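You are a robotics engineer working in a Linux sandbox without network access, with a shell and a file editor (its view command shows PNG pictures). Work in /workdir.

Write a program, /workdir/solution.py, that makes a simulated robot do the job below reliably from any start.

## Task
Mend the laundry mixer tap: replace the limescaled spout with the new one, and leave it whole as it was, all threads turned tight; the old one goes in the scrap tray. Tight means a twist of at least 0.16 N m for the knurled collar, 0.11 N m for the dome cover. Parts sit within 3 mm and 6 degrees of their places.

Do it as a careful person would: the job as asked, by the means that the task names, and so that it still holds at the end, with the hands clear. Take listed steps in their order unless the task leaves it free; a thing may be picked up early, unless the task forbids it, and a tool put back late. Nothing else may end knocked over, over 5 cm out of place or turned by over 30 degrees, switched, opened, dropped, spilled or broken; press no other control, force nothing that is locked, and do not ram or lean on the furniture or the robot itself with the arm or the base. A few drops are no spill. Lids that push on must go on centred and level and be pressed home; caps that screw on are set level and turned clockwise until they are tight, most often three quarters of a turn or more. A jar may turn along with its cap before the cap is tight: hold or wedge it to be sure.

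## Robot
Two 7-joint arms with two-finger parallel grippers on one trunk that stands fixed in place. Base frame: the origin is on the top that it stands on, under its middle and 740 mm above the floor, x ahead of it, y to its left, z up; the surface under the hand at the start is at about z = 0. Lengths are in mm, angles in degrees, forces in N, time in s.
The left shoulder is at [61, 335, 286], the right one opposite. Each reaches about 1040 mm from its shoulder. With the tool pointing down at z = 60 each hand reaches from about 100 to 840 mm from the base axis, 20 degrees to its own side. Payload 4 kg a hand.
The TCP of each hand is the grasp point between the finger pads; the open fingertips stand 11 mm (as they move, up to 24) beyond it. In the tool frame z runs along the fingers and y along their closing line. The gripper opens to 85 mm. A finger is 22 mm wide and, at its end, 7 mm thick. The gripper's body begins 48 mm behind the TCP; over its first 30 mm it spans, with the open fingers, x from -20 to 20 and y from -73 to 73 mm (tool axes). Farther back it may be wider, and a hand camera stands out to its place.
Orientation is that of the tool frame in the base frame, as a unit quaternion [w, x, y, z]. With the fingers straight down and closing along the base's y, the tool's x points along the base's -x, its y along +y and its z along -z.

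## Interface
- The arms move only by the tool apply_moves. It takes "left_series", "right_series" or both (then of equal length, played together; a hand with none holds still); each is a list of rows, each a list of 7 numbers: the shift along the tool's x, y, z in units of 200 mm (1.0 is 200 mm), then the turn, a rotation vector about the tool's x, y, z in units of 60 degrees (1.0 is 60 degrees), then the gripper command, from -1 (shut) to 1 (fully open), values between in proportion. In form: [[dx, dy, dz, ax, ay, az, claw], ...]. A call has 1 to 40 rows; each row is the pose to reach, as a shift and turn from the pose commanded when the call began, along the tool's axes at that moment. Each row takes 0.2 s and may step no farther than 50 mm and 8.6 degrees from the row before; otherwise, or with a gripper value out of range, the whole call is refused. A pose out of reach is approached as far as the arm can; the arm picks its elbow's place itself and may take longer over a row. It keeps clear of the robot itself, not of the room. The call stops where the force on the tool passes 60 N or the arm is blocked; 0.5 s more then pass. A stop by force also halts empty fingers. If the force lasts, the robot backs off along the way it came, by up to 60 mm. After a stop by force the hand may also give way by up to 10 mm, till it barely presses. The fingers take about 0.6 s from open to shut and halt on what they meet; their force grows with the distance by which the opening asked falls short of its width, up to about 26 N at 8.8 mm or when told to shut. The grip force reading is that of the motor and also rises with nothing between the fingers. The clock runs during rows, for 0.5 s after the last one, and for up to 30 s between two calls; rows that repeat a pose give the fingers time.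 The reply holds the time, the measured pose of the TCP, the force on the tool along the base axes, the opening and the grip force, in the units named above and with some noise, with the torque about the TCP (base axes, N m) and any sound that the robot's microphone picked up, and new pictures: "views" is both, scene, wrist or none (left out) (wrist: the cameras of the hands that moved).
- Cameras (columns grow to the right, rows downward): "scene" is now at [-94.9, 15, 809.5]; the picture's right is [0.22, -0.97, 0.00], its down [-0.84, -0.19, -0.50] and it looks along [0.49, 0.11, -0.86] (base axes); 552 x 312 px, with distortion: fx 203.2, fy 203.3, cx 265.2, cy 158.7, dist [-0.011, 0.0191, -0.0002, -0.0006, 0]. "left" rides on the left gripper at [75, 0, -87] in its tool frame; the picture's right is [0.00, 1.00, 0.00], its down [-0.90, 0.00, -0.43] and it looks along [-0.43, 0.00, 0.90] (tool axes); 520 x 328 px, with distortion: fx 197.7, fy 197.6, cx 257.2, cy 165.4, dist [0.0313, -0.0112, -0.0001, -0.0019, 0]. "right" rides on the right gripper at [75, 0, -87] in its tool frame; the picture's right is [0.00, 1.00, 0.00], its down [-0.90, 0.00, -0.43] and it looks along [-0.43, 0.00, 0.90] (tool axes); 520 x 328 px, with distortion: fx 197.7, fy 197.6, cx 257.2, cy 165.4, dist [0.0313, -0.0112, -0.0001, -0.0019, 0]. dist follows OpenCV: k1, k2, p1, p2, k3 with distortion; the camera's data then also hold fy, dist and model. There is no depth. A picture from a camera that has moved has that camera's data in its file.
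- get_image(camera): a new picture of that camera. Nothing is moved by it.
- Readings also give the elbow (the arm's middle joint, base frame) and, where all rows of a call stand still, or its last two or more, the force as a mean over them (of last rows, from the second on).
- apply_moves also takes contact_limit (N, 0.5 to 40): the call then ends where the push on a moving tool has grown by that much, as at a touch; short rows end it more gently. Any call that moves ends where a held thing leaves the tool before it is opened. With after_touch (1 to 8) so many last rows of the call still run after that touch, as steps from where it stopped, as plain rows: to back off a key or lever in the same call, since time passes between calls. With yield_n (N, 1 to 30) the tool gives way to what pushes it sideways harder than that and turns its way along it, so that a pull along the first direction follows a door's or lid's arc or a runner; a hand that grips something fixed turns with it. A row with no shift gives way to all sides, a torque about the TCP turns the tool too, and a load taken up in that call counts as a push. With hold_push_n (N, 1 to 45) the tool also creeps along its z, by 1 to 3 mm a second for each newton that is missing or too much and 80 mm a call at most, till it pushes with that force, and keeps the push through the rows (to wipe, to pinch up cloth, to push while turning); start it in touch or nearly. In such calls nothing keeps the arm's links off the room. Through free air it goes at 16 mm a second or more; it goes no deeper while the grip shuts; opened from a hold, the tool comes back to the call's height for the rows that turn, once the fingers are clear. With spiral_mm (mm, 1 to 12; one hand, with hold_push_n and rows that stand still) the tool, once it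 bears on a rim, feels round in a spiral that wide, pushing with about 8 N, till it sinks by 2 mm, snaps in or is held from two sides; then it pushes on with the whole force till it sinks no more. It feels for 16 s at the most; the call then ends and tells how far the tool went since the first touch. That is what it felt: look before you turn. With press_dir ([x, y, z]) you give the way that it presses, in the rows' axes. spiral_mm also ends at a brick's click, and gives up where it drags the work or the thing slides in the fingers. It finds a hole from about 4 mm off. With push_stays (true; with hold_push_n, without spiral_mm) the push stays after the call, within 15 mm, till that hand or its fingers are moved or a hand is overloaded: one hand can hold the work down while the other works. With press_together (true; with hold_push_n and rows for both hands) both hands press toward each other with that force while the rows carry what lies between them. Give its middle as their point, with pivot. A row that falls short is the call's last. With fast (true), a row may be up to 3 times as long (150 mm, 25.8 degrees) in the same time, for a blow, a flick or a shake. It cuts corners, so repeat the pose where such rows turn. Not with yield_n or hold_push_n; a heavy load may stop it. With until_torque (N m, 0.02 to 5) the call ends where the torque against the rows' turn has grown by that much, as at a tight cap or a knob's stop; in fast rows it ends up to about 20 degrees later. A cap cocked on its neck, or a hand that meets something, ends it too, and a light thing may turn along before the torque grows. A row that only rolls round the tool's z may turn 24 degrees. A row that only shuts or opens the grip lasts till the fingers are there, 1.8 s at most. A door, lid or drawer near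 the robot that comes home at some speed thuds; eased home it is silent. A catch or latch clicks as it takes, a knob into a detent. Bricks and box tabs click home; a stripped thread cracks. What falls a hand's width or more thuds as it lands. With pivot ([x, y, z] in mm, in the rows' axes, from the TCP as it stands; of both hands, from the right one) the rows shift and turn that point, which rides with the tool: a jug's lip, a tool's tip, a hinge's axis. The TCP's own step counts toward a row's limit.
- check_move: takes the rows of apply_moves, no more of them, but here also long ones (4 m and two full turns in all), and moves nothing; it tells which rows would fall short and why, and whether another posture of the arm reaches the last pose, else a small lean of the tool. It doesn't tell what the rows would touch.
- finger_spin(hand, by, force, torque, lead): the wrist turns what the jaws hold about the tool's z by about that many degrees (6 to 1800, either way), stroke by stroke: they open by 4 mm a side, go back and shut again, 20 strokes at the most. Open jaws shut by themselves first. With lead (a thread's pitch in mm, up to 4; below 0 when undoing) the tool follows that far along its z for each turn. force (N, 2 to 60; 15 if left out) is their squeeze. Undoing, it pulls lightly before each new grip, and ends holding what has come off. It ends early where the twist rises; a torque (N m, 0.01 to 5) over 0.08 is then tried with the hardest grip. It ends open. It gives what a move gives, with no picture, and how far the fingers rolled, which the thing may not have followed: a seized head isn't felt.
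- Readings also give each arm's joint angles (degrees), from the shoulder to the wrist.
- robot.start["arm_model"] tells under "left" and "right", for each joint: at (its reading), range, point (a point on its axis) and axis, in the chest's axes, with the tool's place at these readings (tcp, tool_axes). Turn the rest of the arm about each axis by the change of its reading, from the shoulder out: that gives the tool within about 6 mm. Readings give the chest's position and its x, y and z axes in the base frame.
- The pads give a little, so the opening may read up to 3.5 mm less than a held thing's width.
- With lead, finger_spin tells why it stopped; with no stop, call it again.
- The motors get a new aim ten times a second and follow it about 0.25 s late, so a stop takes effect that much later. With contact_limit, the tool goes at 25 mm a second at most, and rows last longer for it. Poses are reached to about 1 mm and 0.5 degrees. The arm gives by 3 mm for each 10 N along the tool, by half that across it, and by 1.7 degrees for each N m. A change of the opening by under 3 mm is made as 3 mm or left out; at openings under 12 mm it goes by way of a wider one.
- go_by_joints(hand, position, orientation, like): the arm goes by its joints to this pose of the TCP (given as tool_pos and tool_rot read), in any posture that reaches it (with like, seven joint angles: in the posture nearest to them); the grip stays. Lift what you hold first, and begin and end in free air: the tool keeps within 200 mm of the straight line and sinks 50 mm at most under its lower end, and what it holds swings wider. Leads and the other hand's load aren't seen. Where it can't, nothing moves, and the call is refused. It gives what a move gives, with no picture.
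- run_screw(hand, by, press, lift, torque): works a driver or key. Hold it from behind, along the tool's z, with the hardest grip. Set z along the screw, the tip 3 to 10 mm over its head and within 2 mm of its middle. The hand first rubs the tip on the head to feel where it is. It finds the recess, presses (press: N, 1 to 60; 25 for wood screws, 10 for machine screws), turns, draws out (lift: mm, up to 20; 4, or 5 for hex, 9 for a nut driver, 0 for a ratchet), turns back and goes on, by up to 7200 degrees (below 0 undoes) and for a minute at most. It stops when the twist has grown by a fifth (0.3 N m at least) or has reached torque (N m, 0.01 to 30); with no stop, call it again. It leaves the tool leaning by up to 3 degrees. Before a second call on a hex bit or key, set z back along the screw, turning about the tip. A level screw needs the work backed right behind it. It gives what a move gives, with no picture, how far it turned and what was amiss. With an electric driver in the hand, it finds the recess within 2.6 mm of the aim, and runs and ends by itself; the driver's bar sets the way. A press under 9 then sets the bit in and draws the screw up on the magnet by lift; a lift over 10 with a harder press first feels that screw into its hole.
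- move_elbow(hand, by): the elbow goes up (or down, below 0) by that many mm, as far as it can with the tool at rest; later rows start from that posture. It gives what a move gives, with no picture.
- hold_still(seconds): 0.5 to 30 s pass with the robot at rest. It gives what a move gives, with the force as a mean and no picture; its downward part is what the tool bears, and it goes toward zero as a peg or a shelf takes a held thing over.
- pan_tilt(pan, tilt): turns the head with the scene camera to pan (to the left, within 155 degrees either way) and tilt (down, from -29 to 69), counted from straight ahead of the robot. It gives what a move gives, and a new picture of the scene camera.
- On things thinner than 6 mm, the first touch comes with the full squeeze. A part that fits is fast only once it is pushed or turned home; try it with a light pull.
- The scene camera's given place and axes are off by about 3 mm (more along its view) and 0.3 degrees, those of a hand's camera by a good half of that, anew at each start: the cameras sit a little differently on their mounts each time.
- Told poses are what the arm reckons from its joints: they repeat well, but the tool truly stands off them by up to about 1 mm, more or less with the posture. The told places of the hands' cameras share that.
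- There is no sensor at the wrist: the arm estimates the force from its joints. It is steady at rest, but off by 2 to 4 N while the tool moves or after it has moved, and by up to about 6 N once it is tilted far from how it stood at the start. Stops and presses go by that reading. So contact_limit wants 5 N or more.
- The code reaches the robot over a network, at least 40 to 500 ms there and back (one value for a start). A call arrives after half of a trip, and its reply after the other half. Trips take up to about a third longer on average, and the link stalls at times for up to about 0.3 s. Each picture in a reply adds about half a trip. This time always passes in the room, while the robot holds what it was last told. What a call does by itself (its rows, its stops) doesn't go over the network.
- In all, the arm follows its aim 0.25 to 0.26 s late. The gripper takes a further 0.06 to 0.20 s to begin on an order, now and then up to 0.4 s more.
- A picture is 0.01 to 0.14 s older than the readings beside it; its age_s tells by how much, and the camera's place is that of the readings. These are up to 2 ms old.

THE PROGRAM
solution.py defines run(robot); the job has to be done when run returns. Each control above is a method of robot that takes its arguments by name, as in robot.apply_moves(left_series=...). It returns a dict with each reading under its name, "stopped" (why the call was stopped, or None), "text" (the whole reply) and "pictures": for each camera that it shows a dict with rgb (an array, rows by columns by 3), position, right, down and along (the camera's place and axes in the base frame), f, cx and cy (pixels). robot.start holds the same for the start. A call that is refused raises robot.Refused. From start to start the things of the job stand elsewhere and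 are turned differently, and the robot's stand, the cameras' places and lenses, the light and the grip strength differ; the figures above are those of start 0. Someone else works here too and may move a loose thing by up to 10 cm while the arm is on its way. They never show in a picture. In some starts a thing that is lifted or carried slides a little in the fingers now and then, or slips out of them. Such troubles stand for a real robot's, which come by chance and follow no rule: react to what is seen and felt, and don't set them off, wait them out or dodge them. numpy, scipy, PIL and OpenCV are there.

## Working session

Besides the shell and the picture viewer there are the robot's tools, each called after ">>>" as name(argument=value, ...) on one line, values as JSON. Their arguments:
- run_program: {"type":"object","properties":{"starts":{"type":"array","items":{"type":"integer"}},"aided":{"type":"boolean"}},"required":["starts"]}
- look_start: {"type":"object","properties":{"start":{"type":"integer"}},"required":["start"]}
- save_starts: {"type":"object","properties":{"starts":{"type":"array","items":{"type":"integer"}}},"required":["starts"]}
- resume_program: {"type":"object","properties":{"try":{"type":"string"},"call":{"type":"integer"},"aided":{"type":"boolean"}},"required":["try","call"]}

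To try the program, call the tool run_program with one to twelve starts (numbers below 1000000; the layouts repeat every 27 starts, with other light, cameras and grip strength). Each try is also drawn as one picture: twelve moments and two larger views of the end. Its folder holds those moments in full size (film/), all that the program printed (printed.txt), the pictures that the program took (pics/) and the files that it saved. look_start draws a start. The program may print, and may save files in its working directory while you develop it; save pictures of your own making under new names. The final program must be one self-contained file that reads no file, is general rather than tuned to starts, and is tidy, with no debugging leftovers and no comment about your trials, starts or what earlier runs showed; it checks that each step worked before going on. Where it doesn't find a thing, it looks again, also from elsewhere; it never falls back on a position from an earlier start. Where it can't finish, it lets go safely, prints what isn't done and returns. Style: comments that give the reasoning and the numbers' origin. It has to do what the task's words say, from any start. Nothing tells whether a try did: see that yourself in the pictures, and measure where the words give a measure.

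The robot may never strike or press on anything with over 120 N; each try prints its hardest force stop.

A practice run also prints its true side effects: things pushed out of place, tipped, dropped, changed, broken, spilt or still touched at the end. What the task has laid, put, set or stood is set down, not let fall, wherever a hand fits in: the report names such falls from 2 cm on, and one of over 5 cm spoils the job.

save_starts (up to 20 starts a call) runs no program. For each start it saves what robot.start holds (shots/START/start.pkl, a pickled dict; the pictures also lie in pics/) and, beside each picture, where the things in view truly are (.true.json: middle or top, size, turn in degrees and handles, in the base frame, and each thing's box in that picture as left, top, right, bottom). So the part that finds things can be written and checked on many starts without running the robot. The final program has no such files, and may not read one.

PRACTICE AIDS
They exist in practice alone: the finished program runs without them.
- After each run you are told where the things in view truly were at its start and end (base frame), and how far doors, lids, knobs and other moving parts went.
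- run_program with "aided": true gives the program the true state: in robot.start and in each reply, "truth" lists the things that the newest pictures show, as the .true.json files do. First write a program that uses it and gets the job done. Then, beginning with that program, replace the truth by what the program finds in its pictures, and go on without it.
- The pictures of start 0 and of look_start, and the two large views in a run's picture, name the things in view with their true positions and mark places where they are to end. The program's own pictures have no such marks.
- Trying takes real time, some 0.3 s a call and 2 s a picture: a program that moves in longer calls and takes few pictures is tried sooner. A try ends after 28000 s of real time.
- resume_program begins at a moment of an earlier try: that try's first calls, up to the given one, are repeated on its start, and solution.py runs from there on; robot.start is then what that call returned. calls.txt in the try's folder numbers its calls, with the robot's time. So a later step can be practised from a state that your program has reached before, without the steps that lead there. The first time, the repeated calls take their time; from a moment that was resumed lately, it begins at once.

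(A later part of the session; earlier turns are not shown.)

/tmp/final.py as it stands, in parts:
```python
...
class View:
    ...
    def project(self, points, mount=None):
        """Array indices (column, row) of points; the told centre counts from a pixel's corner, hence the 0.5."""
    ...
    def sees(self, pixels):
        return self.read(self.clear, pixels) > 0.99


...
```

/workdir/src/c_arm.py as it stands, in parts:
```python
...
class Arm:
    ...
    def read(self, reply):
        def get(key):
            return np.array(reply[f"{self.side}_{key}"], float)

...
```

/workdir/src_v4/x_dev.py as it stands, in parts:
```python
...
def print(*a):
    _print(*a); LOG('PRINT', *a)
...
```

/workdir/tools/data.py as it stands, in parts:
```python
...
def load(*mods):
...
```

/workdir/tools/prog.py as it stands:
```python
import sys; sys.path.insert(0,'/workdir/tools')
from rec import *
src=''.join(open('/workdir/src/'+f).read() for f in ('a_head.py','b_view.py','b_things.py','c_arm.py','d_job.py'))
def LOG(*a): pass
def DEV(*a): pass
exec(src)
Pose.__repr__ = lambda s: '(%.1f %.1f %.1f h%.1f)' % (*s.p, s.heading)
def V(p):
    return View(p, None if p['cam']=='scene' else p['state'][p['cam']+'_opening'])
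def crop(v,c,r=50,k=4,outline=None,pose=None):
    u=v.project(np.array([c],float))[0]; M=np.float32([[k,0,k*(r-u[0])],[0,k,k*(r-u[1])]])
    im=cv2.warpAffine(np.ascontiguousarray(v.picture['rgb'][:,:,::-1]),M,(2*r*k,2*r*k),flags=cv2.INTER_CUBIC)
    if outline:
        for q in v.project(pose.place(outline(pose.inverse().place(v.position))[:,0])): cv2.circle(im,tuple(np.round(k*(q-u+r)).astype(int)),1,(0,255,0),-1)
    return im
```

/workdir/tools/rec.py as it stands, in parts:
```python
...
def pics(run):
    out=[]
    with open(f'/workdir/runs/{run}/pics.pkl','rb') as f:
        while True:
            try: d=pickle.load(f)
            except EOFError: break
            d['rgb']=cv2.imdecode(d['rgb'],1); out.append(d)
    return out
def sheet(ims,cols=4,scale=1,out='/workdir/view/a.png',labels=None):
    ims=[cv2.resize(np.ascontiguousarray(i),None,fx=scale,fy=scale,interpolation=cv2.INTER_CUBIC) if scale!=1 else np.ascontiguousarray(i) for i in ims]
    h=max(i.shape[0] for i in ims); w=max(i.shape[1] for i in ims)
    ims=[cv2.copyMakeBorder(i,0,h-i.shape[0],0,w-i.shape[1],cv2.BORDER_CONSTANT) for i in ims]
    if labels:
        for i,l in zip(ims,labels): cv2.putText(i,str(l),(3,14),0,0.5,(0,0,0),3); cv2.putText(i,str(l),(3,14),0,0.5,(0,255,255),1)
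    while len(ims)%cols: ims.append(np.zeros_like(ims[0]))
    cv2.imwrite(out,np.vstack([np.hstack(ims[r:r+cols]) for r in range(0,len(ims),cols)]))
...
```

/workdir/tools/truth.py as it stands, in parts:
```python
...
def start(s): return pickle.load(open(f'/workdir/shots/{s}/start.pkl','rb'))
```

View /workdir/view/a.png

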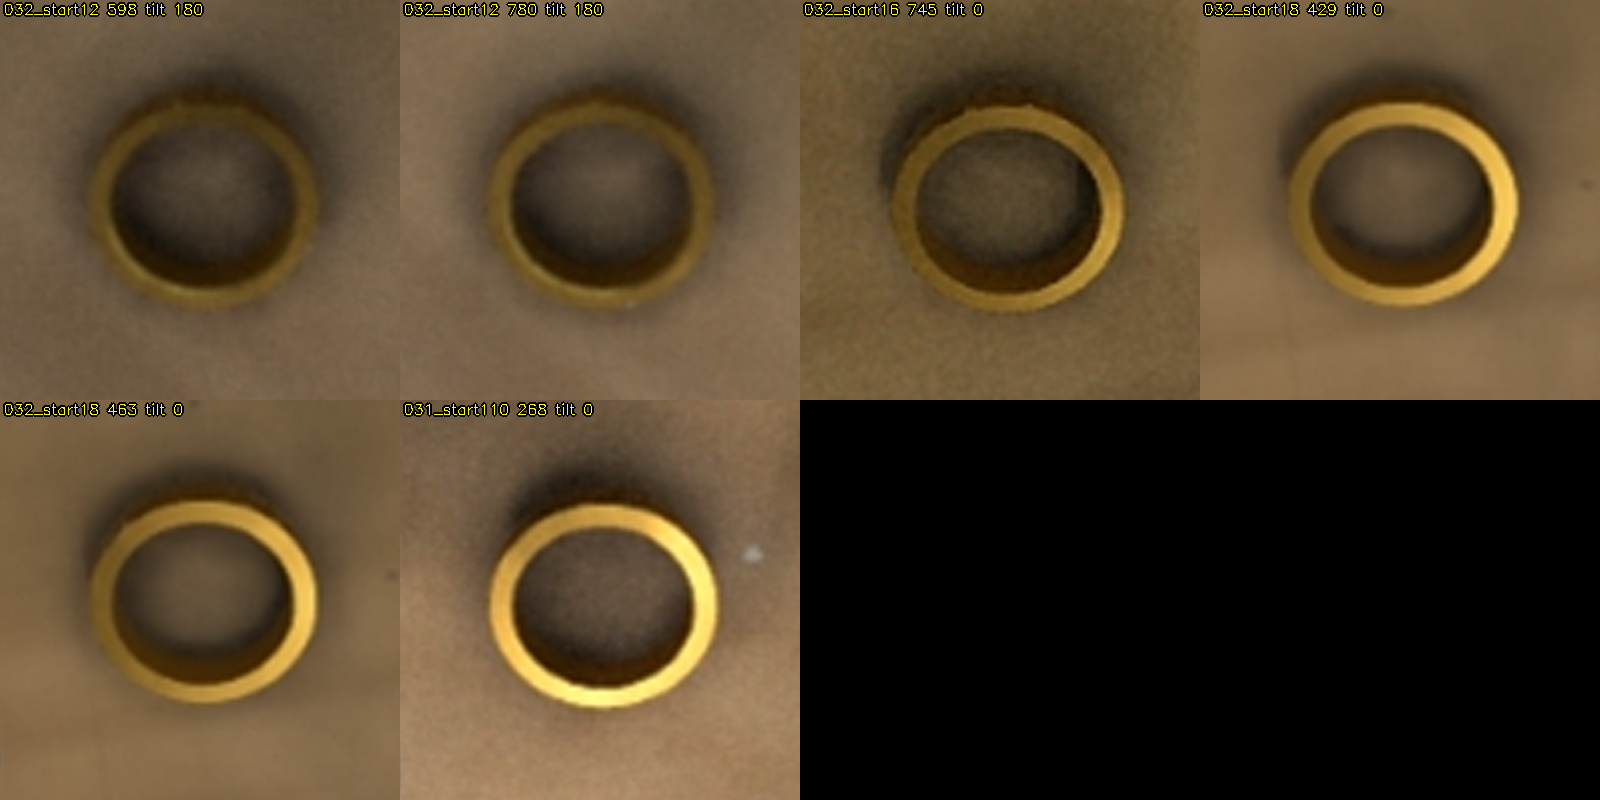

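```bash
cd /workdir && cat > /tmp/c1.py <<'E'
exec(open('/workdir/tools/prog.py').read())
ims=[];labels=[]
for run in ('032_start20','030_start4','032_start12','032_start18'):
    ps=pics(run); seen={}
    for p in ps:
      if p['cam']=='scene': continue
      for name in ('glide ring','knurled collar'):
        t=[t for t in p['truth'] or [] if t['name']==name]
        if not t: continue
        c=np.array(t[0].get('centre',t[0].get('top')),float)
        v=V(p); d=np.linalg.norm(v.position-c)
        u=v.project(c[None])
        if not v.sees(u)[0] or c[2]>100: continue
        key=(name,t[0]['tilt']>90)
        if key not in seen or d<seen[key][0]: seen[key]=(d,crop(v,c,50,4),'%s %d %s tilt %s'%(run[3:],p['n'],name[:5],t[0]['tilt']))
    for k in seen: ims.append(seen[k][1]); labels.append(seen[k][2])
sheet(ims,4,1,labels=labels)
E
python /tmp/c1.py
```

```text
(no output)
```

View /workdir/view/a.png

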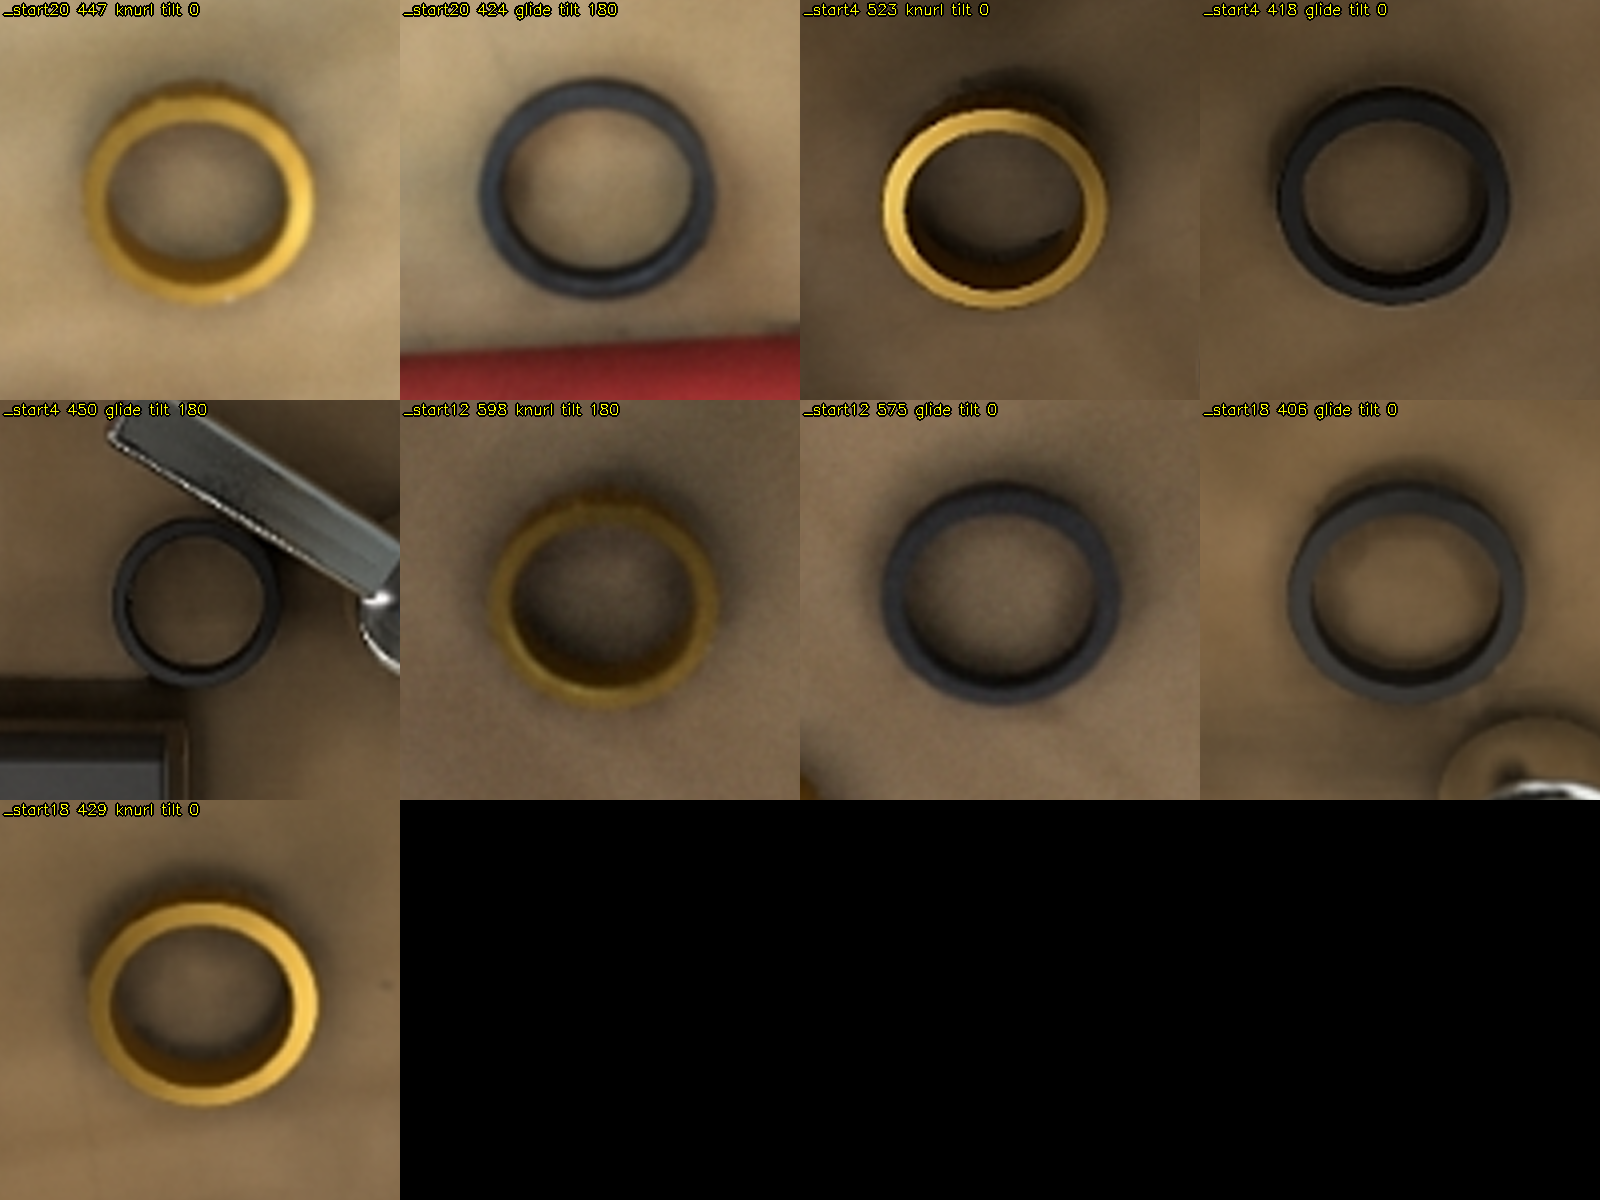

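```bash
cd /workdir && sed -n '296,308p' runs/032_start22/log.txt | cut -c1-230; tools/ev 032_start22 | head -14; echo; sed -n '560,571p' runs/032_start17/log.txt | cut -c1-230; for s in 11 13 14 15 16 19; do echo "== $s"; grep -n "out of reach" runs/032_start$s/log.txt | grep '#' | cut -c1-330 | head -5; done
```

```text
#258 t569 r call<move<rise<scrap p 256.6 125.4 250.1 h -15.0 tl 11.3 -2.9 F 0.2 0.0 -0.9 Mz -0.08 w 44.8 g 0 J 79 27 8 82 9 70 -90
#259 t571 r call<jaws<surround<hunt p 256.6 125.4 249.8 h -15.5 tl 11.3 -2.9 F -0.2 0.4 -0.4 Mz -0.04 w 84.8 g 0 J 79 28 8 82 9 70 -90
#260 t572 r call<move<rise<travel p 257.0 125.4 299.7 h -15.5 tl 11.3 -2.9 F -0.7 -0.8 -0.4 Mz -0.26 w 84.8 g 0 J 79 26 8 76 9 78 -89
#261 t575 r call<move<go<travel p 268.6 98.9 299.1 h -52.1 tl 0.1 0.1 F 0.1 -1.3 0.8 Mz -0.08 w 84.8 g 0 J 73 24 14 78 -5 79 -111
#262 pic right look<circle<surround<hunt
#263 t580 r call<move<go<travel p 259.5 161.9 299.8 h 68.2 tl 0.2 -0.1 F -0.2 -2.0 0.4 Mz -0.06 w 84.8 g 0 J 61 32 -14 65 7 84 -5
#264 pic right look<circle<surround<hunt
#265 t584 r call<move<go<travel p 209.9 122.9 299.7 h -171.7 tl 0.2 0.0 F 1.4 -0.5 1.9 Mz -0.03 w 84.8 g 0 J 47 29 -42 77 19 81 100
#266 pic right look<circle<surround<hunt
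TRAY 0.78 (241.6 127.8 0.0 h165.0)
#267 check right hand would fall short: row 4, 5, 6, 7, 8 (row 4: joint 6, 7 at its end (1 is at the shoulder); short by 51.0 mm and 113.0 degrees; another posture of the arm reaches the last pose)
#268 check right hand would fall short: row 6, 7 (row 6: joint 6, 7 at its end (1 is at the shoulder); short by 60.0 mm and 72.0 degrees; another posture of the arm reaches the last pose)
#269 check right hand would fall short: row 4, 5, 6, 7, 8 (row 4: joint 6, 7 at its end (1 is at the shoulder); short by 49.0 mm and 110.0 degrees; another posture of the arm reaches the last pose)
TRUE dome cover (370.0 -100.0 151.0 h-180.0)
TRUE tap handle (370.0 -100.0 170.5 h-180.0)
TRUE new spout (483.4 -366.5 20.0 h-173.0)
TRUE mixer scrap (241.0 127.0 -0.0 h166.0)
PLATE 0.58 (370.0 -95.0 0.0 h0.0)
FITPLATE 0.84 (369.6 -100.2 0.0 h0.2) [-0.65 -0.06 -0.96  0.02 -0.08 -0.03]
TAP 0.67 (369.6 -100.2 0.0 h-179.8)
TRAY 0.98 (241.6 127.8 0.0 h165.0)
SPOUT 0.53 (487.1 -367.7 20.0 h-172.0)
SPOUT 0.77 (485.0 -367.2 20.0 h-172.0)
WORKER left
LAID handle 0.9 (519.5 39.8 0.0 h150.0)
FITPLATE 0.79 (371.1 -101.7 0.0 h-179.9) [-0.46 -0.03 -2.39 -0.   -0.06 -0.03]
STEM left 0.94 (370.7 -101.1 0.0 h-179.8) [ 0.11 -0.38  0.    0.    0.    0.  ]

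#476 t1093 l call<move<go<travel p 623.0 130.6 149.1 h -141.8 tl -0.3 -0.1 F -1.0 -0.2 2.5 Mz -0.08 w 84.7 g 0 J 8 49 -24 64 19 70 111
#477 pic left look<circle<surround<seek
#478 t1098 l call<move<go<travel p 589.3 125.4 150.0 h -21.4 tl -0.0 -0.1 F 0.0 2.4 2.3 Mz 0.13 w 84.7 g 0 J 24 42 6 73 -4 64 4
#479 pic left look<circle<surround<seek
#480 t1102 l call<move<go<travel p 611.1 98.6 150.2 h 98.3 tl -0.4 -0.1 F -0.1 1.1 1.0 Mz -0.19 w 84.7 g 0 J 38 49 33 66 -26 73 -104
#481 pic left look<circle<surround<seek
SIGHT new spout 50 0.75 (571.8 57.5 4.9 h60.8) t12 | 0.52 (577.1 66.3 54.8 h59.5) t172 | 0.52 (572.2 57.4 4.9 h62.4) t12 | 0.49 (572.8 61.1 4.9 h62.0) t12
FOUND new spout (571.8 57.5 4.9 h60.8) tilt 12 (0.0 0.0 4.9 h0.0)
#482 pic left DEV<recover<insist
TRUE new spout [614.0, 131.0, 27.0] tilt 12 ERR [-1.   0.2 -0.2] 0
#483 check left hand would fall short: row 4, 5, 6, 7 (row 4: joint 6, 7 at its end (1 is at the shoulder); short by 6.0 mm and 56.0 degrees; another posture of the arm reaches the last pose)
#484 check left hand would fall short: row 4, 5, 6, 7 (row 4: joint 6, 7 at its end (1 is at the shoulder); short by 5.0 mm and 49.0 degrees; another posture of the arm reaches the last pose)
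== 11
18:#13 t30 r lift_elbow<travel<circle<survey p 411.7 -119.6 349.7 h 84.0 tl 0.0 0.0 F 1.4 -0.7 -0.2 Mz 0.17 w 85.2 g 0 J 7 16 -32 82 8 84 45 right hand out of reach, approached as far as the arm can: row 1
21:#16 t36 r lift_elbow<travel<circle<survey p 494.4 -52.9 350.2 h 173.8 tl -0.0 -0.1 F 1.4 0.2 -0.3 Mz 0.02 w 85.2 g 0 J 18 31 -29 60 15 92 131 right hand out of reach, approached as far as the arm can: row 1
58:#44 t92 l lift_elbow<travel<circle<surround p 559.2 49.2 300.6 h -146.4 tl -0.0 0.1 F 0.6 1.1 -0.4 Mz 0.16 w 85.2 g 0 J 22 39 -17 53 11 89 111 left hand out of reach, approached as far as the arm can: row 1
82:#66 t146 l lift_elbow<travel<circle<surround p 505.9 241.1 150.6 h 110.4 tl 0.0 0.4 F -0.1 0.2 0.1 Mz 0.03 w 85.2 g 0 J 32 31 31 99 -19 55 -104 left hand out of reach, approached as far as the arm can: row 1
266:#208 t461 r lift_elbow<travel<circle<surround p 413.8 -138.8 299.8 h 144.7 tl 0.0 0.1 F 1.5 -1.0 -0.4 Mz 0.08 w 85.2 g 0 J 19 14 -12 92 3 74 114 right hand out of reach, approached as far as the arm can: row 1
== 13
18:#13 t32 r lift_elbow<travel<circle<survey p 377.1 -79.9 349.5 h 91.5 tl 0.2 0.0 F -2.0 1.0 0.7 Mz 0.02 w 85.3 g 0 J 7 17 -42 83 11 84 42 right hand out of reach, approached as far as the arm can: row 1
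21:#16 t39 r lift_elbow<travel<circle<survey p 450.0 -2.7 350.1 h -178.3 tl -0.2 0.1 F 0.1 1.1 1.8 Mz 0.05 w 85.3 g 0 J 23 31 -32 61 16 92 131 right hand out of reach, approached as far as the arm can: row 1
58:#46 t109 l lift_elbow<travel<circle<sight_stem p 443.7 17.2 259.8 h -166.9 tl 0.1 0.1 F 2.5 -0.1 -0.1 Mz 0.04 w 85.3 g 0 J 33 28 -10 79 5 74 124 left hand out of reach, approached as far as the arm can: row 1
222:#192 t470 r lift_elbow<travel<circle<surround p 417.0 -386.9 150.6 h 114.3 tl -0.2 0.1 F -0.1 1.2 0.4 Mz -0.06 w 85.3 g 0 J -25 21 -20 115 10 46 114 right hand out of reach, approached as far as the arm can: row 1
332:#290 t688 r lift_elbow<travel<circle<sight_stem p 319.2 -54.6 260.5 h 47.4 tl 0.4 0.0 F -0.9 1.0 0.1 Mz -0.01 w 85.3 g 0 J 11 18 -47 100 14 68 -14 right hand out of reach, approached as far as the arm can: row 1
== 14
14:#9 t25 l lift_elbow<travel<circle<survey p 299.9 2.4 350.5 h -1.7 tl -0.3 -0.2 F 0.7 0.1 0.0 Mz -0.05 w 85.1 g 0 J 22 17 -43 83 12 84 -63 left hand out of reach, approached as far as the arm can: row 1
17:#12 t32 l lift_elbow<travel<circle<survey p 377.1 75.0 350.0 h -91.8 tl 0.0 0.2 F 0.0 1.5 -2.6 Mz -0.19 w 85.1 g 0 J 16 15 -30 83 8 84 46 left hand out of reach, approached as far as the arm can: row 1
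20:#15 t38 l lift_elbow<travel<circle<survey p 449.9 -2.0 350.0 h 178.1 tl -0.1 0.1 F 0.9 -0.8 1.5 Mz -0.34 w 85.1 g 0 J 28 30 -23 61 11 91 134 left hand out of reach, approached as far as the arm can: row 1
59:#45 t108 l lift_elbow<travel<circle<surround p 501.0 99.3 299.8 h -144.7 tl -0.1 -0.0 F 2.5 -1.3 0.4 Mz 0.02 w 85.1 g 0 J 14 28 -23 72 11 81 108 left hand out of reach, approached as far as the arm can: row 1
119:#99 t263 r lift_elbow<travel<circle<surround p 305.5 189.2 299.7 h -178.1 tl 0.2 0.5 F 0.4 -0.4 1.2 Mz 0.14 w 85.1 g 0 J 63 38 -4 54 2 88 116 right hand out of reach, approached as far as the arm can: row 1
== 15
170:#152 t301 l lift_elbow<travel<circle<surround p 561.7 225.3 300.4 h 104.2 tl 0.3 -0.2 F 0.7 -1.3 1.0 Mz 0.07 w 85.1 g 0 J 29 30 31 71 -15 83 -104 left hand out of reach, approached as far as the arm can: row 1
216:#190 t375 l lift_elbow<travel<circle<surround p 393.7 235.2 150.0 h -139.3 tl -0.1 0.3 F -1.0 -1.0 0.2 Mz 0.01 w 85.1 g 0 J 1 19 -18 118 9 45 114 left hand out of reach, approached as far as the arm can: row 1
262:#225 t452 l lift_elbow<travel<take_spout<scrap p 495.8 189.2 259.4 h 103.6 tl -0.3 0.2 F -0.3 -1.4 -0.4 Mz 0.04 w 50.4 g 0 J 32 23 20 87 -8 71 -114 left hand out of reach, approached as far as the arm can: row 1
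288:#247 t510 l lift_elbow<travel<circle<surround p 287.2 358.7 299.9 h -118.7 tl 0.1 -0.1 F 1.2 -1.1 -1.4 Mz 0.12 w 84.7 g 0 J 6 -10 11 117 2 73 123 left hand out of reach, approached as far as the arm can: row 1
312:#267 t563 l lift_elbow<travel<park<hand_over p 300.5 440.3 419.6 h 23.7 tl 0.0 -0.1 F 2.2 -1.5 -3.4 Mz 0.05 w 20.9 g 24 J 8 -8 27 93 4 95 -4 left hand out of reach, approached as far as the arm can: row 1
== 16
19:#14 t36 r lift_elbow<travel<circle<survey p 494.5 -58.7 350.3 h 173.1 tl -0.2 0.2 F 2.7 -0.5 1.2 Mz 0.16 w 85.2 g 0 J 19 30 -24 61 11 91 133 right hand out of reach, approached as far as the arm can: row 1
58:#46 t107 l lift_elbow<travel<circle<sight_stem p 369.3 5.3 260.2 h -46.7 tl 0.1 -0.2 F 0.0 0.9 -0.2 Mz 0.09 w 85.2 g 0 J 28 24 -27 88 11 71 -10 left hand out of reach, approached as far as the arm can: row 1
61:#49 t114 l lift_elbow<travel<circle<sight_stem p 493.1 -32.3 259.8 h -167.1 tl -0.2 -0.1 F -1.1 0.1 1.5 Mz 0.18 w 85.2 g 0 J 35 38 -9 62 5 81 124 left hand out of reach, approached as far as the arm can: row 1
222:#196 t408 l lift_elbow<travel<circle<surround p 579.0 200.8 150.3 h 107.2 tl 0.4 0.3 F -0.1 -0.2 1.3 Mz -0.03 w 85.2 g 0 J 26 39 20 82 -14 61 -110 left hand out of reach, approached as far as the arm can: row 1
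291:#253 t523 r lift_elbow<travel<circle<sight_stem p 361.0 -97.0 260.1 h 38.5 tl -0.1 0.1 F 1.5 -0.8 0.8 Mz 0.02 w 85.2 g 0 J 13 15 -31 100 8 67 -8 right hand out of reach, approached as far as the arm can: row 1
== 19
7:#3 t10 r lift_elbow<travel<park<survey p 306.4 -218.7 407.9 h 179.9 tl 0.1 -0.0 F 0.4 0.5 0.4 Mz 0.01 w 85.2 g 0 J 38 -6 12 94 1 92 154 right hand out of reach, approached as far as the arm can: row 1
19:#14 t34 r lift_elbow<travel<circle<survey p 444.3 -103.9 350.3 h 172.9 tl 0.0 0.0 F -1.2 1.0 0.4 Mz -0.05 w 85.2 g 0 J 5 23 -39 75 14 87 130 right hand out of reach, approached as far as the arm can: row 1
56:#44 t101 l lift_elbow<travel<circle<sight_stem p 444.4 -93.8 259.9 h -174.8 tl 0.0 -0.1 F 0.0 1.1 0.2 Mz -0.30 w 85.2 g 0 J 37 40 -23 60 15 83 118 left hand out of reach, approached as far as the arm can: row 1
169:#151 t315 l lift_elbow<travel<circle<surround p 451.2 254.9 300.1 h 104.0 tl 0.3 -0.1 F 0.1 -0.2 -0.6 Mz 0.19 w 85.2 g 0 J 36 14 33 94 -8 74 -106 left hand out of reach, approached as far as the arm can: row 1
209:#185 t385 r lift_elbow<travel<circle<sight_stem p 311.2 -145.3 260.3 h 36.8 tl 0.4 0.1 F 1.2 0.7 0.2 Mz 0.07 w 85.2 g 0 J -9 7 -50 111 6 64 -6 right hand out of reach, approached as far as the arm can: row 1
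```

```bash
cd /workdir && cat tools/fk.py; python - <<'E'
import pickle
s=pickle.load(open('runs/032_start22/start.pkl','rb'))
import json
print(s['arm_model']['right'])
print(s['arm_model']['left'])
E
```

```text
import pickle, numpy as np
from scipy.spatial.transform import Rotation as Ro
S=pickle.load(open('/workdir/runs/030_start9/start.pkl','rb'))
M=S['arm_model']; C=np.array([0,0.2,285.8])
def fk(side,q):
    m=M[side]; R=np.eye(3); t=np.zeros(3); pts=[]
    for p0,ax0,a0,a in zip(m['point'],m['axis'],m['at'],q):
        p=R@np.array(p0)+t; ax=R@np.array(ax0); pts.append(p+C)
        D=Ro.from_rotvec(ax*(a-a0),degrees=True).as_matrix()
        R=D@R; t=D@(t-p)+p
    return R@np.array(m['tcp'])+t+C, R@np.array(m['tool_axes']).T, pts
if __name__=='__main__':
    for side,a,b in (('right',(-27,25,-38,120,-85,70,-27),(-26,-7,-1,92,0,95,2)),('left',(-42,16,-32,114,-74,92,-40),(-28,-7,-2,92,0,95,2)),('right',(-63,38,-69,116,-62,67,37),(-26,-7,-1,92,0,95,2))):
        print(side)
        for s in np.linspace(0,1,9):
            p,R,pts=fk(side,np.array(a)*(1-s)+np.array(b)*s); print(np.round(p),np.round(R[:,2],2),np.round(pts[3]))
{'at': [69.52, -17.41, 32.17, 84.72, 9.67, 109.75, 144.75], 'range': [[-175.0, 175.0], [-126.0, 126.0], [-175.0, 175.0], [2.0, 145.0], [-175.0, 175.0], [-117.0, 117.0], [-175.0, 175.0]], 'point': [[60.0, -330.0, -128.3], [65.0, -331.9, 0.0], [49.0, -393.1, 200.8], [23.1, -447.1, 402.5], [179.3, -329.2, 474.4], [260.6, -271.6, 510.5], [260.7, -271.0, 343.0]], 'axis': [[0.0, 0.0, 1.0], [-0.9368, 0.3498, 0.0], [0.1047, 0.2802, -0.9542], [-0.6153, 0.7721, 0.1593], [-0.7684, -0.5422, -0.34], [-0.5769, 0.8168, 0.0014], [-0.0011, -0.0025, 1.0]], 'slides': [False, False, False, False, False, False, False], 'tcp': [260.8, -270.7, 201.0], 'tool_axes':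 [[-1.0, 0.0003, -0.0011], [0.0003, 1.0, 0.0025], [0.0011, 0.0025, -1.0]]}
{'at': [32.47, 30.02, -13.77, 47.85, 7.0, 102.52, 137.14], 'range': [[-175.0, 175.0], [-126.0, 126.0], [-175.0, 175.0], [2.0, 145.0], [-175.0, 175.0], [-117.0, 117.0], [-175.0, 175.0]], 'point': [[60.0, 330.0, -128.3], [62.9, 334.5, 0.0], [155.1, 283.4, 182.2], [239.5, 222.4, 365.1], [384.0, 79.5, 411.9], [459.5, 9.0, 435.3], [459.9, 8.4, 267.8]], 'axis': [[0.0, 0.0, -1.0], [0.5369, 0.8436, 0.0], [0.4221, -0.2686, 0.8658], [0.6953, 0.7088, -0.1191], [0.7145, -0.6639, 0.2207], [0.6807, 0.7326, -0.0001], [0.0029, -0.0029, -1.0]], 'slides': [False, False, False, False, False, False, False], 'tcp': [460.3, 8.0, 125.8], 'tool_axes': [[-1.0, 0.0006, -0.0029], [0.0006, 1.0, -0.0029], [0.0029, -0.0029, -1.0]]}
```

```bash
cd /workdir && for s in 11 13 14 15 16 19; do echo "== $s"; grep -B3 "^PRINT.*did not arrive\|^PRINT.*could not rise" runs/032_start$s/log.txt | grep -v "^--" | cut -c1-330 | head -9; done
```

```text
== 11
== 13
SIGHT glide ring 170 0.32 (553.9 -239.5 0.0 h135.0) t0 | 0.31 (426.2 -87.2 39.5 h-87.1) t30 | 0.30 (559.9 -188.1 60.1 h1.3) t23 | 0.28 (429.9 -85.8 27.5 h-0.5) t12
#743 t1843 r call<jaws<surround<seek p 373.8 -223.6 300.3 h 134.6 tl 0.2 0.2 F -0.8 0.8 0.1 Mz 0.03 w 85.3 g 0 J -18 7 -41 102 5 72 111
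#744 t1847 r call<move<go<travel p 119.1 221.0 300.8 h -160.2 tl 0.1 0.2 F 0.2 -0.7 -1.0 Mz -0.07 w 85.3 g 0 J 62 43 -52 58 32 92 96 right hand out of reach, approached as far as the arm can: row 18 (row 18: the arm would meet the other arm; short by 7.0 mm and 1.0 degrees)
PRINT glide ring: the right arm did not arrive: out of reach
== 14
#325 t756 r call<move<go<travel p 176.3 228.0 299.3 h -38.5 tl -0.2 0.2 F 0.8 0.5 0.0 Mz 0.04 w 85.1 g 0 J 67 40 -26 54 16 89 -126
#326 pic right look<circle<surround<seek
#327 t760 r call<move<go<travel p 162.5 266.1 299.3 h 42.1 tl 0.1 0.1 F -0.3 -0.2 -0.4 Mz 0.08 w 85.1 g 0 J 67 48 -41 42 29 96 -51 right hand out of reach, approached as far as the arm can: row 13 (row 13: the arm would meet the other arm; short by 5.0 mm and 9.0 degrees)
PRINT glide ring: the right arm did not arrive: out of reach
#436 t997 r call<move<go<travel p 178.3 228.0 299.9 h -38.6 tl -0.2 0.2 F -0.4 -0.2 0.0 Mz 0.03 w 85.1 g 0 J 61 42 -41 54 26 91 -132
#437 pic right look<circle<surround<seek
#438 t1001 r call<move<go<travel p 160.9 272.0 299.7 h 51.8 tl -0.2 -0.2 F 0.0 -0.1 -1.0 Mz 0.07 w 85.1 g 0 J 66 52 -53 39 40 101 -45 right hand out of reach, approached as far as the arm can: row 14 (row 14: the arm would meet the other arm; short by 4.0 mm and 7.0 degrees)
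PRINT glide ring: the right arm did not arrive: out of reach
#575 t1311 r call<move<go<travel p 176.7 226.4 298.5 h -38.4 tl 0.3 -0.1 F 0.5 -0.7 -1.3 Mz 0.04 w 85.1 g 0 J 69 39 -20 55 13 88 -124
== 15
#386 t833 l call<jaws<surround<seek p 170.0 50.9 300.1 h 176.7 tl 0.0 0.0 F -0.2 -3.2 -2.2 Mz 0.05 w 85.1 g 0 J 18 2 -51 107 2 72 114
#387 t834 l lift_elbow<travel<circle<surround p 169.9 50.9 300.1 h 176.7 tl 0.0 0.0 F -0.2 -3.2 -2.2 Mz 0.05 w 85.1 g 0 J 18 2 -51 107 2 72 114 left hand out of reach, approached as far as the arm can: row 1
#388 t836 l call<move<go<travel p 6.2 14.6 301.4 h 146.9 tl -0.2 0.1 F 0.5 -0.3 -1.4 Mz -0.02 w 85.1 g 0 J 39 10 -69 104 10 73 103 left hand out of reach, approached as far as the arm can: row 8 (row 8: the arm would meet the robot's body; short by 23.0 mm and 4.0 degrees)
PRINT new spout: the left arm did not arrive: out of reach
#401 t870 l call<move<go<travel p -22.6 -54.5 300.1 h -102.0 tl -0.2 0.0 F -0.3 -2.4 -1.5 Mz 0.05 w 85.1 g 0 J 89 13 -16 93 4 74 -4
#402 pic left look<circle<surround<seek
#403 t871 l call<move<go<travel p -23.1 -52.3 300.0 h -107.6 tl -0.1 0.2 F -1.1 -2.2 0.0 Mz 0.20 w 85.1 g 0 J 88 13 -17 93 4 74 2 left hand out of reach, approached as far as the arm can: row 3 (row 3: the arm would meet the robot's body; short by 5.0 mm and 10.0 degrees)
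PRINT new spout: the left arm did not arrive: out of reach
#404 t872 l call<jaws<let_go<insist p -23.1 -52.3 300.0 h -107.6 tl -0.1 0.2 F -1.1 -2.2 -0.1 Mz 0.21 w 85.1 g 0 J 88 13 -17 93 4 74 2
== 16
#1006 t2326 l call<jaws<surround<seek p 288.4 130.7 149.9 h 81.1 tl 0.3 -0.0 F 0.1 0.9 0.0 Mz 0.01 w 85.2 g 0 J 47 13 7 126 -2 41 -120
#1007 t2328 l call<move<rise<travel p 287.8 130.8 300.3 h 81.1 tl 0.4 -0.1 F -0.9 0.7 1.5 Mz -0.07 w 85.2 g 0 J 47 0 6 108 0 72 -122
#1008 t2331 l call<move<go<travel p 1.3 9.4 299.4 h 15.2 tl 0.2 0.1 F -1.5 1.0 -1.7 Mz -0.03 w 85.2 g 0 J 75 5 -27 103 3 72 -118 left hand out of reach, approached as far as the arm can: row 12 (row 12: the arm would meet the robot's body; short by 5.0 mm and 1.0 degrees)
PRINT handle: the left arm did not arrive: out of reach
#1103 t2555 l call<jaws<surround<seek p 361.8 162.9 150.1 h -152.1 tl -0.0 -0.4 F -0.6 0.4 -0.3 Mz -0.12 w 85.2 g 0 J 2 21 -34 118 16 45 107
#1104 t2557 l call<move<rise<travel p 362.0 163.6 300.6 h -152.1 tl -0.0 -0.5 F -0.7 2.0 -0.7 Mz -0.13 w 85.2 g 0 J -5 9 -38 100 5 72 118
#1105 t2561 l call<move<go<travel p 7.2 33.1 300.6 h 146.9 tl 0.1 -0.1 F -0.8 1.0 0.9 Mz 0.04 w 85.2 g 0 J 30 6 -75 106 6 72 106 left hand out of reach, approached as far as the arm can: row 14 (row 14: the arm would meet the robot's body; short by 21.0 mm and 4.0 degrees)
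PRINT handle: the left arm did not arrive: out of reach
== 19
#304 t709 r call<move<go<travel p 176.8 227.3 299.0 h -38.3 tl 0.4 -0.2 F 0.1 1.1 -0.1 Mz 0.07 w 85.2 g 0 J 65 41 -32 54 20 90 -128
#305 pic right look<circle<surround<seek
#306 t712 r call<move<go<travel p 163.1 264.7 299.3 h 37.9 tl 0.1 -0.2 F 0.5 0.5 1.0 Mz 0.09 w 85.2 g 0 J 66 49 -45 42 33 98 -57 right hand out of reach, approached as far as the arm can: row 12 (row 12: the arm would meet the other arm; short by 3.0 mm and 6.0 degrees)
PRINT old spout: the right arm did not arrive: out of reach
#382 t927 r call<move<go<travel p 177.5 227.4 300.2 h -38.4 tl 0.3 -0.1 F 0.3 0.5 1.0 Mz -0.09 w 85.2 g 0 J 70 39 -20 54 12 89 -124
#383 pic right look<circle<surround<seek
#384 t930 r call<move<go<travel p 163.2 265.2 300.8 h 38.9 tl 0.1 -0.1 F 0.0 1.0 0.1 Mz -0.14 w 85.2 g 0 J 69 47 -34 42 25 96 -52 right hand out of reach, approached as far as the arm can: row 12 (row 12: the arm would meet the other arm; short by 3.0 mm and 5.0 degrees)
PRINT old spout: the right arm did not arrive: out of reach
#437 t1075 r call<move<go<travel p 178.1 228.0 301.1 h -39.0 tl -0.0 -0.1 F 1.2 0.1 -1.4 Mz -0.06 w 85.2 g 0 J 71 39 -16 54 10 89 -123
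```

```bash
cd /workdir && for s in 11 14 15; do echo "== $s"; tools/rv 032_start$s 130| grep -v ^SIGHT | tail -28; done
```

```text
== 11
TRUE tap handle [731.0, 5.0, 17.0] tilt 88 ERR [166 -43   0.2] 2
PINCH left -inf (919 -34 27 h38) [0. 0. 0.]
>>> handle Trouble('neither arm reaches it')
FOUND handle (880 64 22 h-10) tilt 90 (0 0 22 h0)
TRUE tap handle [731.0, 5.0, 17.0] tilt 88 ERR [183  33   0.2] 2
PINCH left -inf (932 24 27 h-10) [0. 0. 0.]
>>> handle Trouble('neither arm reaches it')
FOUND handle (887 91 22 h-28) tilt 90 (0 0 22 h0)
TRUE tap handle [731.0, 5.0, 17.0] tilt 88 ERR [198  85  -0.3] 2
PINCH left -inf (951 90 26 h-28) [0. 0. 0.]
>>> handle Trouble('neither arm reaches it')
FOUND handle (872 116 22 h-33) tilt 90 (0 0 22 h0)
TRUE tap handle [731.0, 5.0, 17.0] tilt 88 ERR [183 106  -0.3] 2
PINCH left -inf (937 109 26 h-33) [0. 0. 0.]
>>> handle Trouble('neither arm reaches it')
FOUND handle (894 -10 22 h-37) tilt 90 (0 0 22 h0)
TRUE tap handle [731.0, 5.0, 17.0] tilt 88 ERR [205.  -22  -0.3] 2
PINCH left -inf (958 -21 26 h-37) [0. 0. 0.]
>>> handle Trouble('neither arm reaches it')
FOUND handle (826 -682 72 h-11) tilt 93 None
TRUE tap handle [731.0, 5.0, 17.0] tilt 88 ERR [ 126 -713   41.5] 5
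PINCH left -inf (873 -722 64 h-11) [0. 0. 0.]
>>> handle Trouble('neither arm reaches it')
FOUND handle (877 -671 22 h-34) tilt 90 (0 0 22 h0)
TRUE tap handle [731.0, 5.0, 17.0] tilt 88 ERR [ 1.883e+02 -6.821e+02 -3.000e-01] 2
PINCH left -inf (941 -679 26 h-34) [0. 0. 0.]
>>> handle Trouble('neither arm reaches it')
END t 697 cpu 153
== 14
>>> handle Lost('it slipped out of the fingers')
FOUND handle (557 201 22 h-115) tilt 90 (0 0 22 h0)
TRUE tap handle [558.0, 158.0, 17.0] tilt 88 ERR [ 0  1.  -0.3] 2
PINCH left 0 (559 136 26 h64) [0. 0. 0.]
LAID handle -3 (340 190 0 h-150)
FOUND handle (347 195 0 h-150) tilt 0 (0 0 0 h0)
TRUE tap handle [313.0, 177.0, 20.0] tilt 0 ERR [ 1  0 -0.5] 0
LAID dome cover -1 (530 120 0 h-120)
LAID collar -0 (460 190 0 h-120)
DROP forced [465. 105. 232.]
>>> glide ring Lost('it slipped out of the fingers')
>>> glide ring Trouble('the right arm did not arrive: out of reach')
>>> glide ring Trouble('the right arm did not arrive: out of reach')
FOUND glide ring (468 191 0 h-45) tilt 0 (0 0 0 h0)
TRUE glide ring [413.0, 47.0, 54.0] tilt 0 ERR [ 55 144 -50. ] 0
PINCH left -27 (468 191 13 h5) [0. 0. 0.]
>>> glide ring Trouble('the fingers did not find it')
>>> glide ring Trouble('the right arm did not arrive: out of reach')
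>>> glide ring Trouble('the right arm did not arrive: out of reach')
FOUND glide ring (858 -74 13 h-88) tilt 31 None
TRUE glide ring [413.0, 47.0, 54.0] tilt 0 ERR [ 445 -124.   -36.8] 31
PINCH left -inf (858 -77 26 h-88) [0. 0. 0.]
>>> glide ring Trouble('neither arm reaches it')
FOUND glide ring (790 -70 61 h45) tilt 31 None
TRUE glide ring [413.0, 47.0, 54.0] tilt 0 ERR [ 379 -116   10.8] 31
PINCH left -inf (792 -69 74 h45) [0. 0. 0.]
>>> glide ring Trouble('neither arm reaches it')
END t 1733 cpu 118
== 15
TRUE knurled collar [573.0, 192.0, 6.0] tilt 0 ERR [0 0 0. ] 0
DROP forced [436. 241. 232.]
>>> glide ring Lost('it slipped out of the fingers')
FOUND glide ring (379 223 0 h45) tilt 0 (0 0 0 h0)
TRUE glide ring [379.0, 222.0, 8.0] tilt 0 ERR [ 0  1.  -4. ] 0
PINCH left -33 (379 223 13 h65) [0. 0. 0.]
>>> glide ring Lost('it slipped out of the fingers')
FOUND glide ring (491 207 0 h-179) tilt 0 (0 0 0 h0)
TRUE glide ring [491.0, 207.0, 4.0] tilt 0 ERR [ 0  0 -0. ] 0
DROP forced [285. 294. 262.]
>>> old spout Lost('it slipped out of the fingers')
FOUND old spout (219 365 23 h2) tilt 90 (0 0 23 h0)
TRUE limescaled spout [301.0, 329.0, 23.0] tilt 90 ERR [-1  1 -6.1] 0
PINCH left -1 (334 315 26 h2) [0. 0. 0.]
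LAID old spout -13 (244 210 0 h180)
FOUND old spout (241 209 4 h-179) tilt 12 (0 0 4 h0)
TRUE limescaled spout [158.0, 209.0, 27.0] tilt 12 ERR [-0  0 -0.2] 0
TRAYZ -0.4
DROP forced [206.  49. 234.]
>>> new spout Lost('it slipped out of the fingers')
>>> new spout Trouble('the left arm did not arrive: out of reach')
>>> new spout Trouble('the left arm did not arrive: out of reach')
>>> new spout Trouble('the left arm did not arrive: out of reach')
>>> new spout Trouble('the left arm did not arrive: out of reach')
>>> new spout Trouble('the left arm did not arrive: out of reach')
>>> new spout Trouble('the left arm did not arrive: out of reach')
>>> new spout Trouble('the left arm did not arrive: out of reach')
END t 888 cpu 74
```

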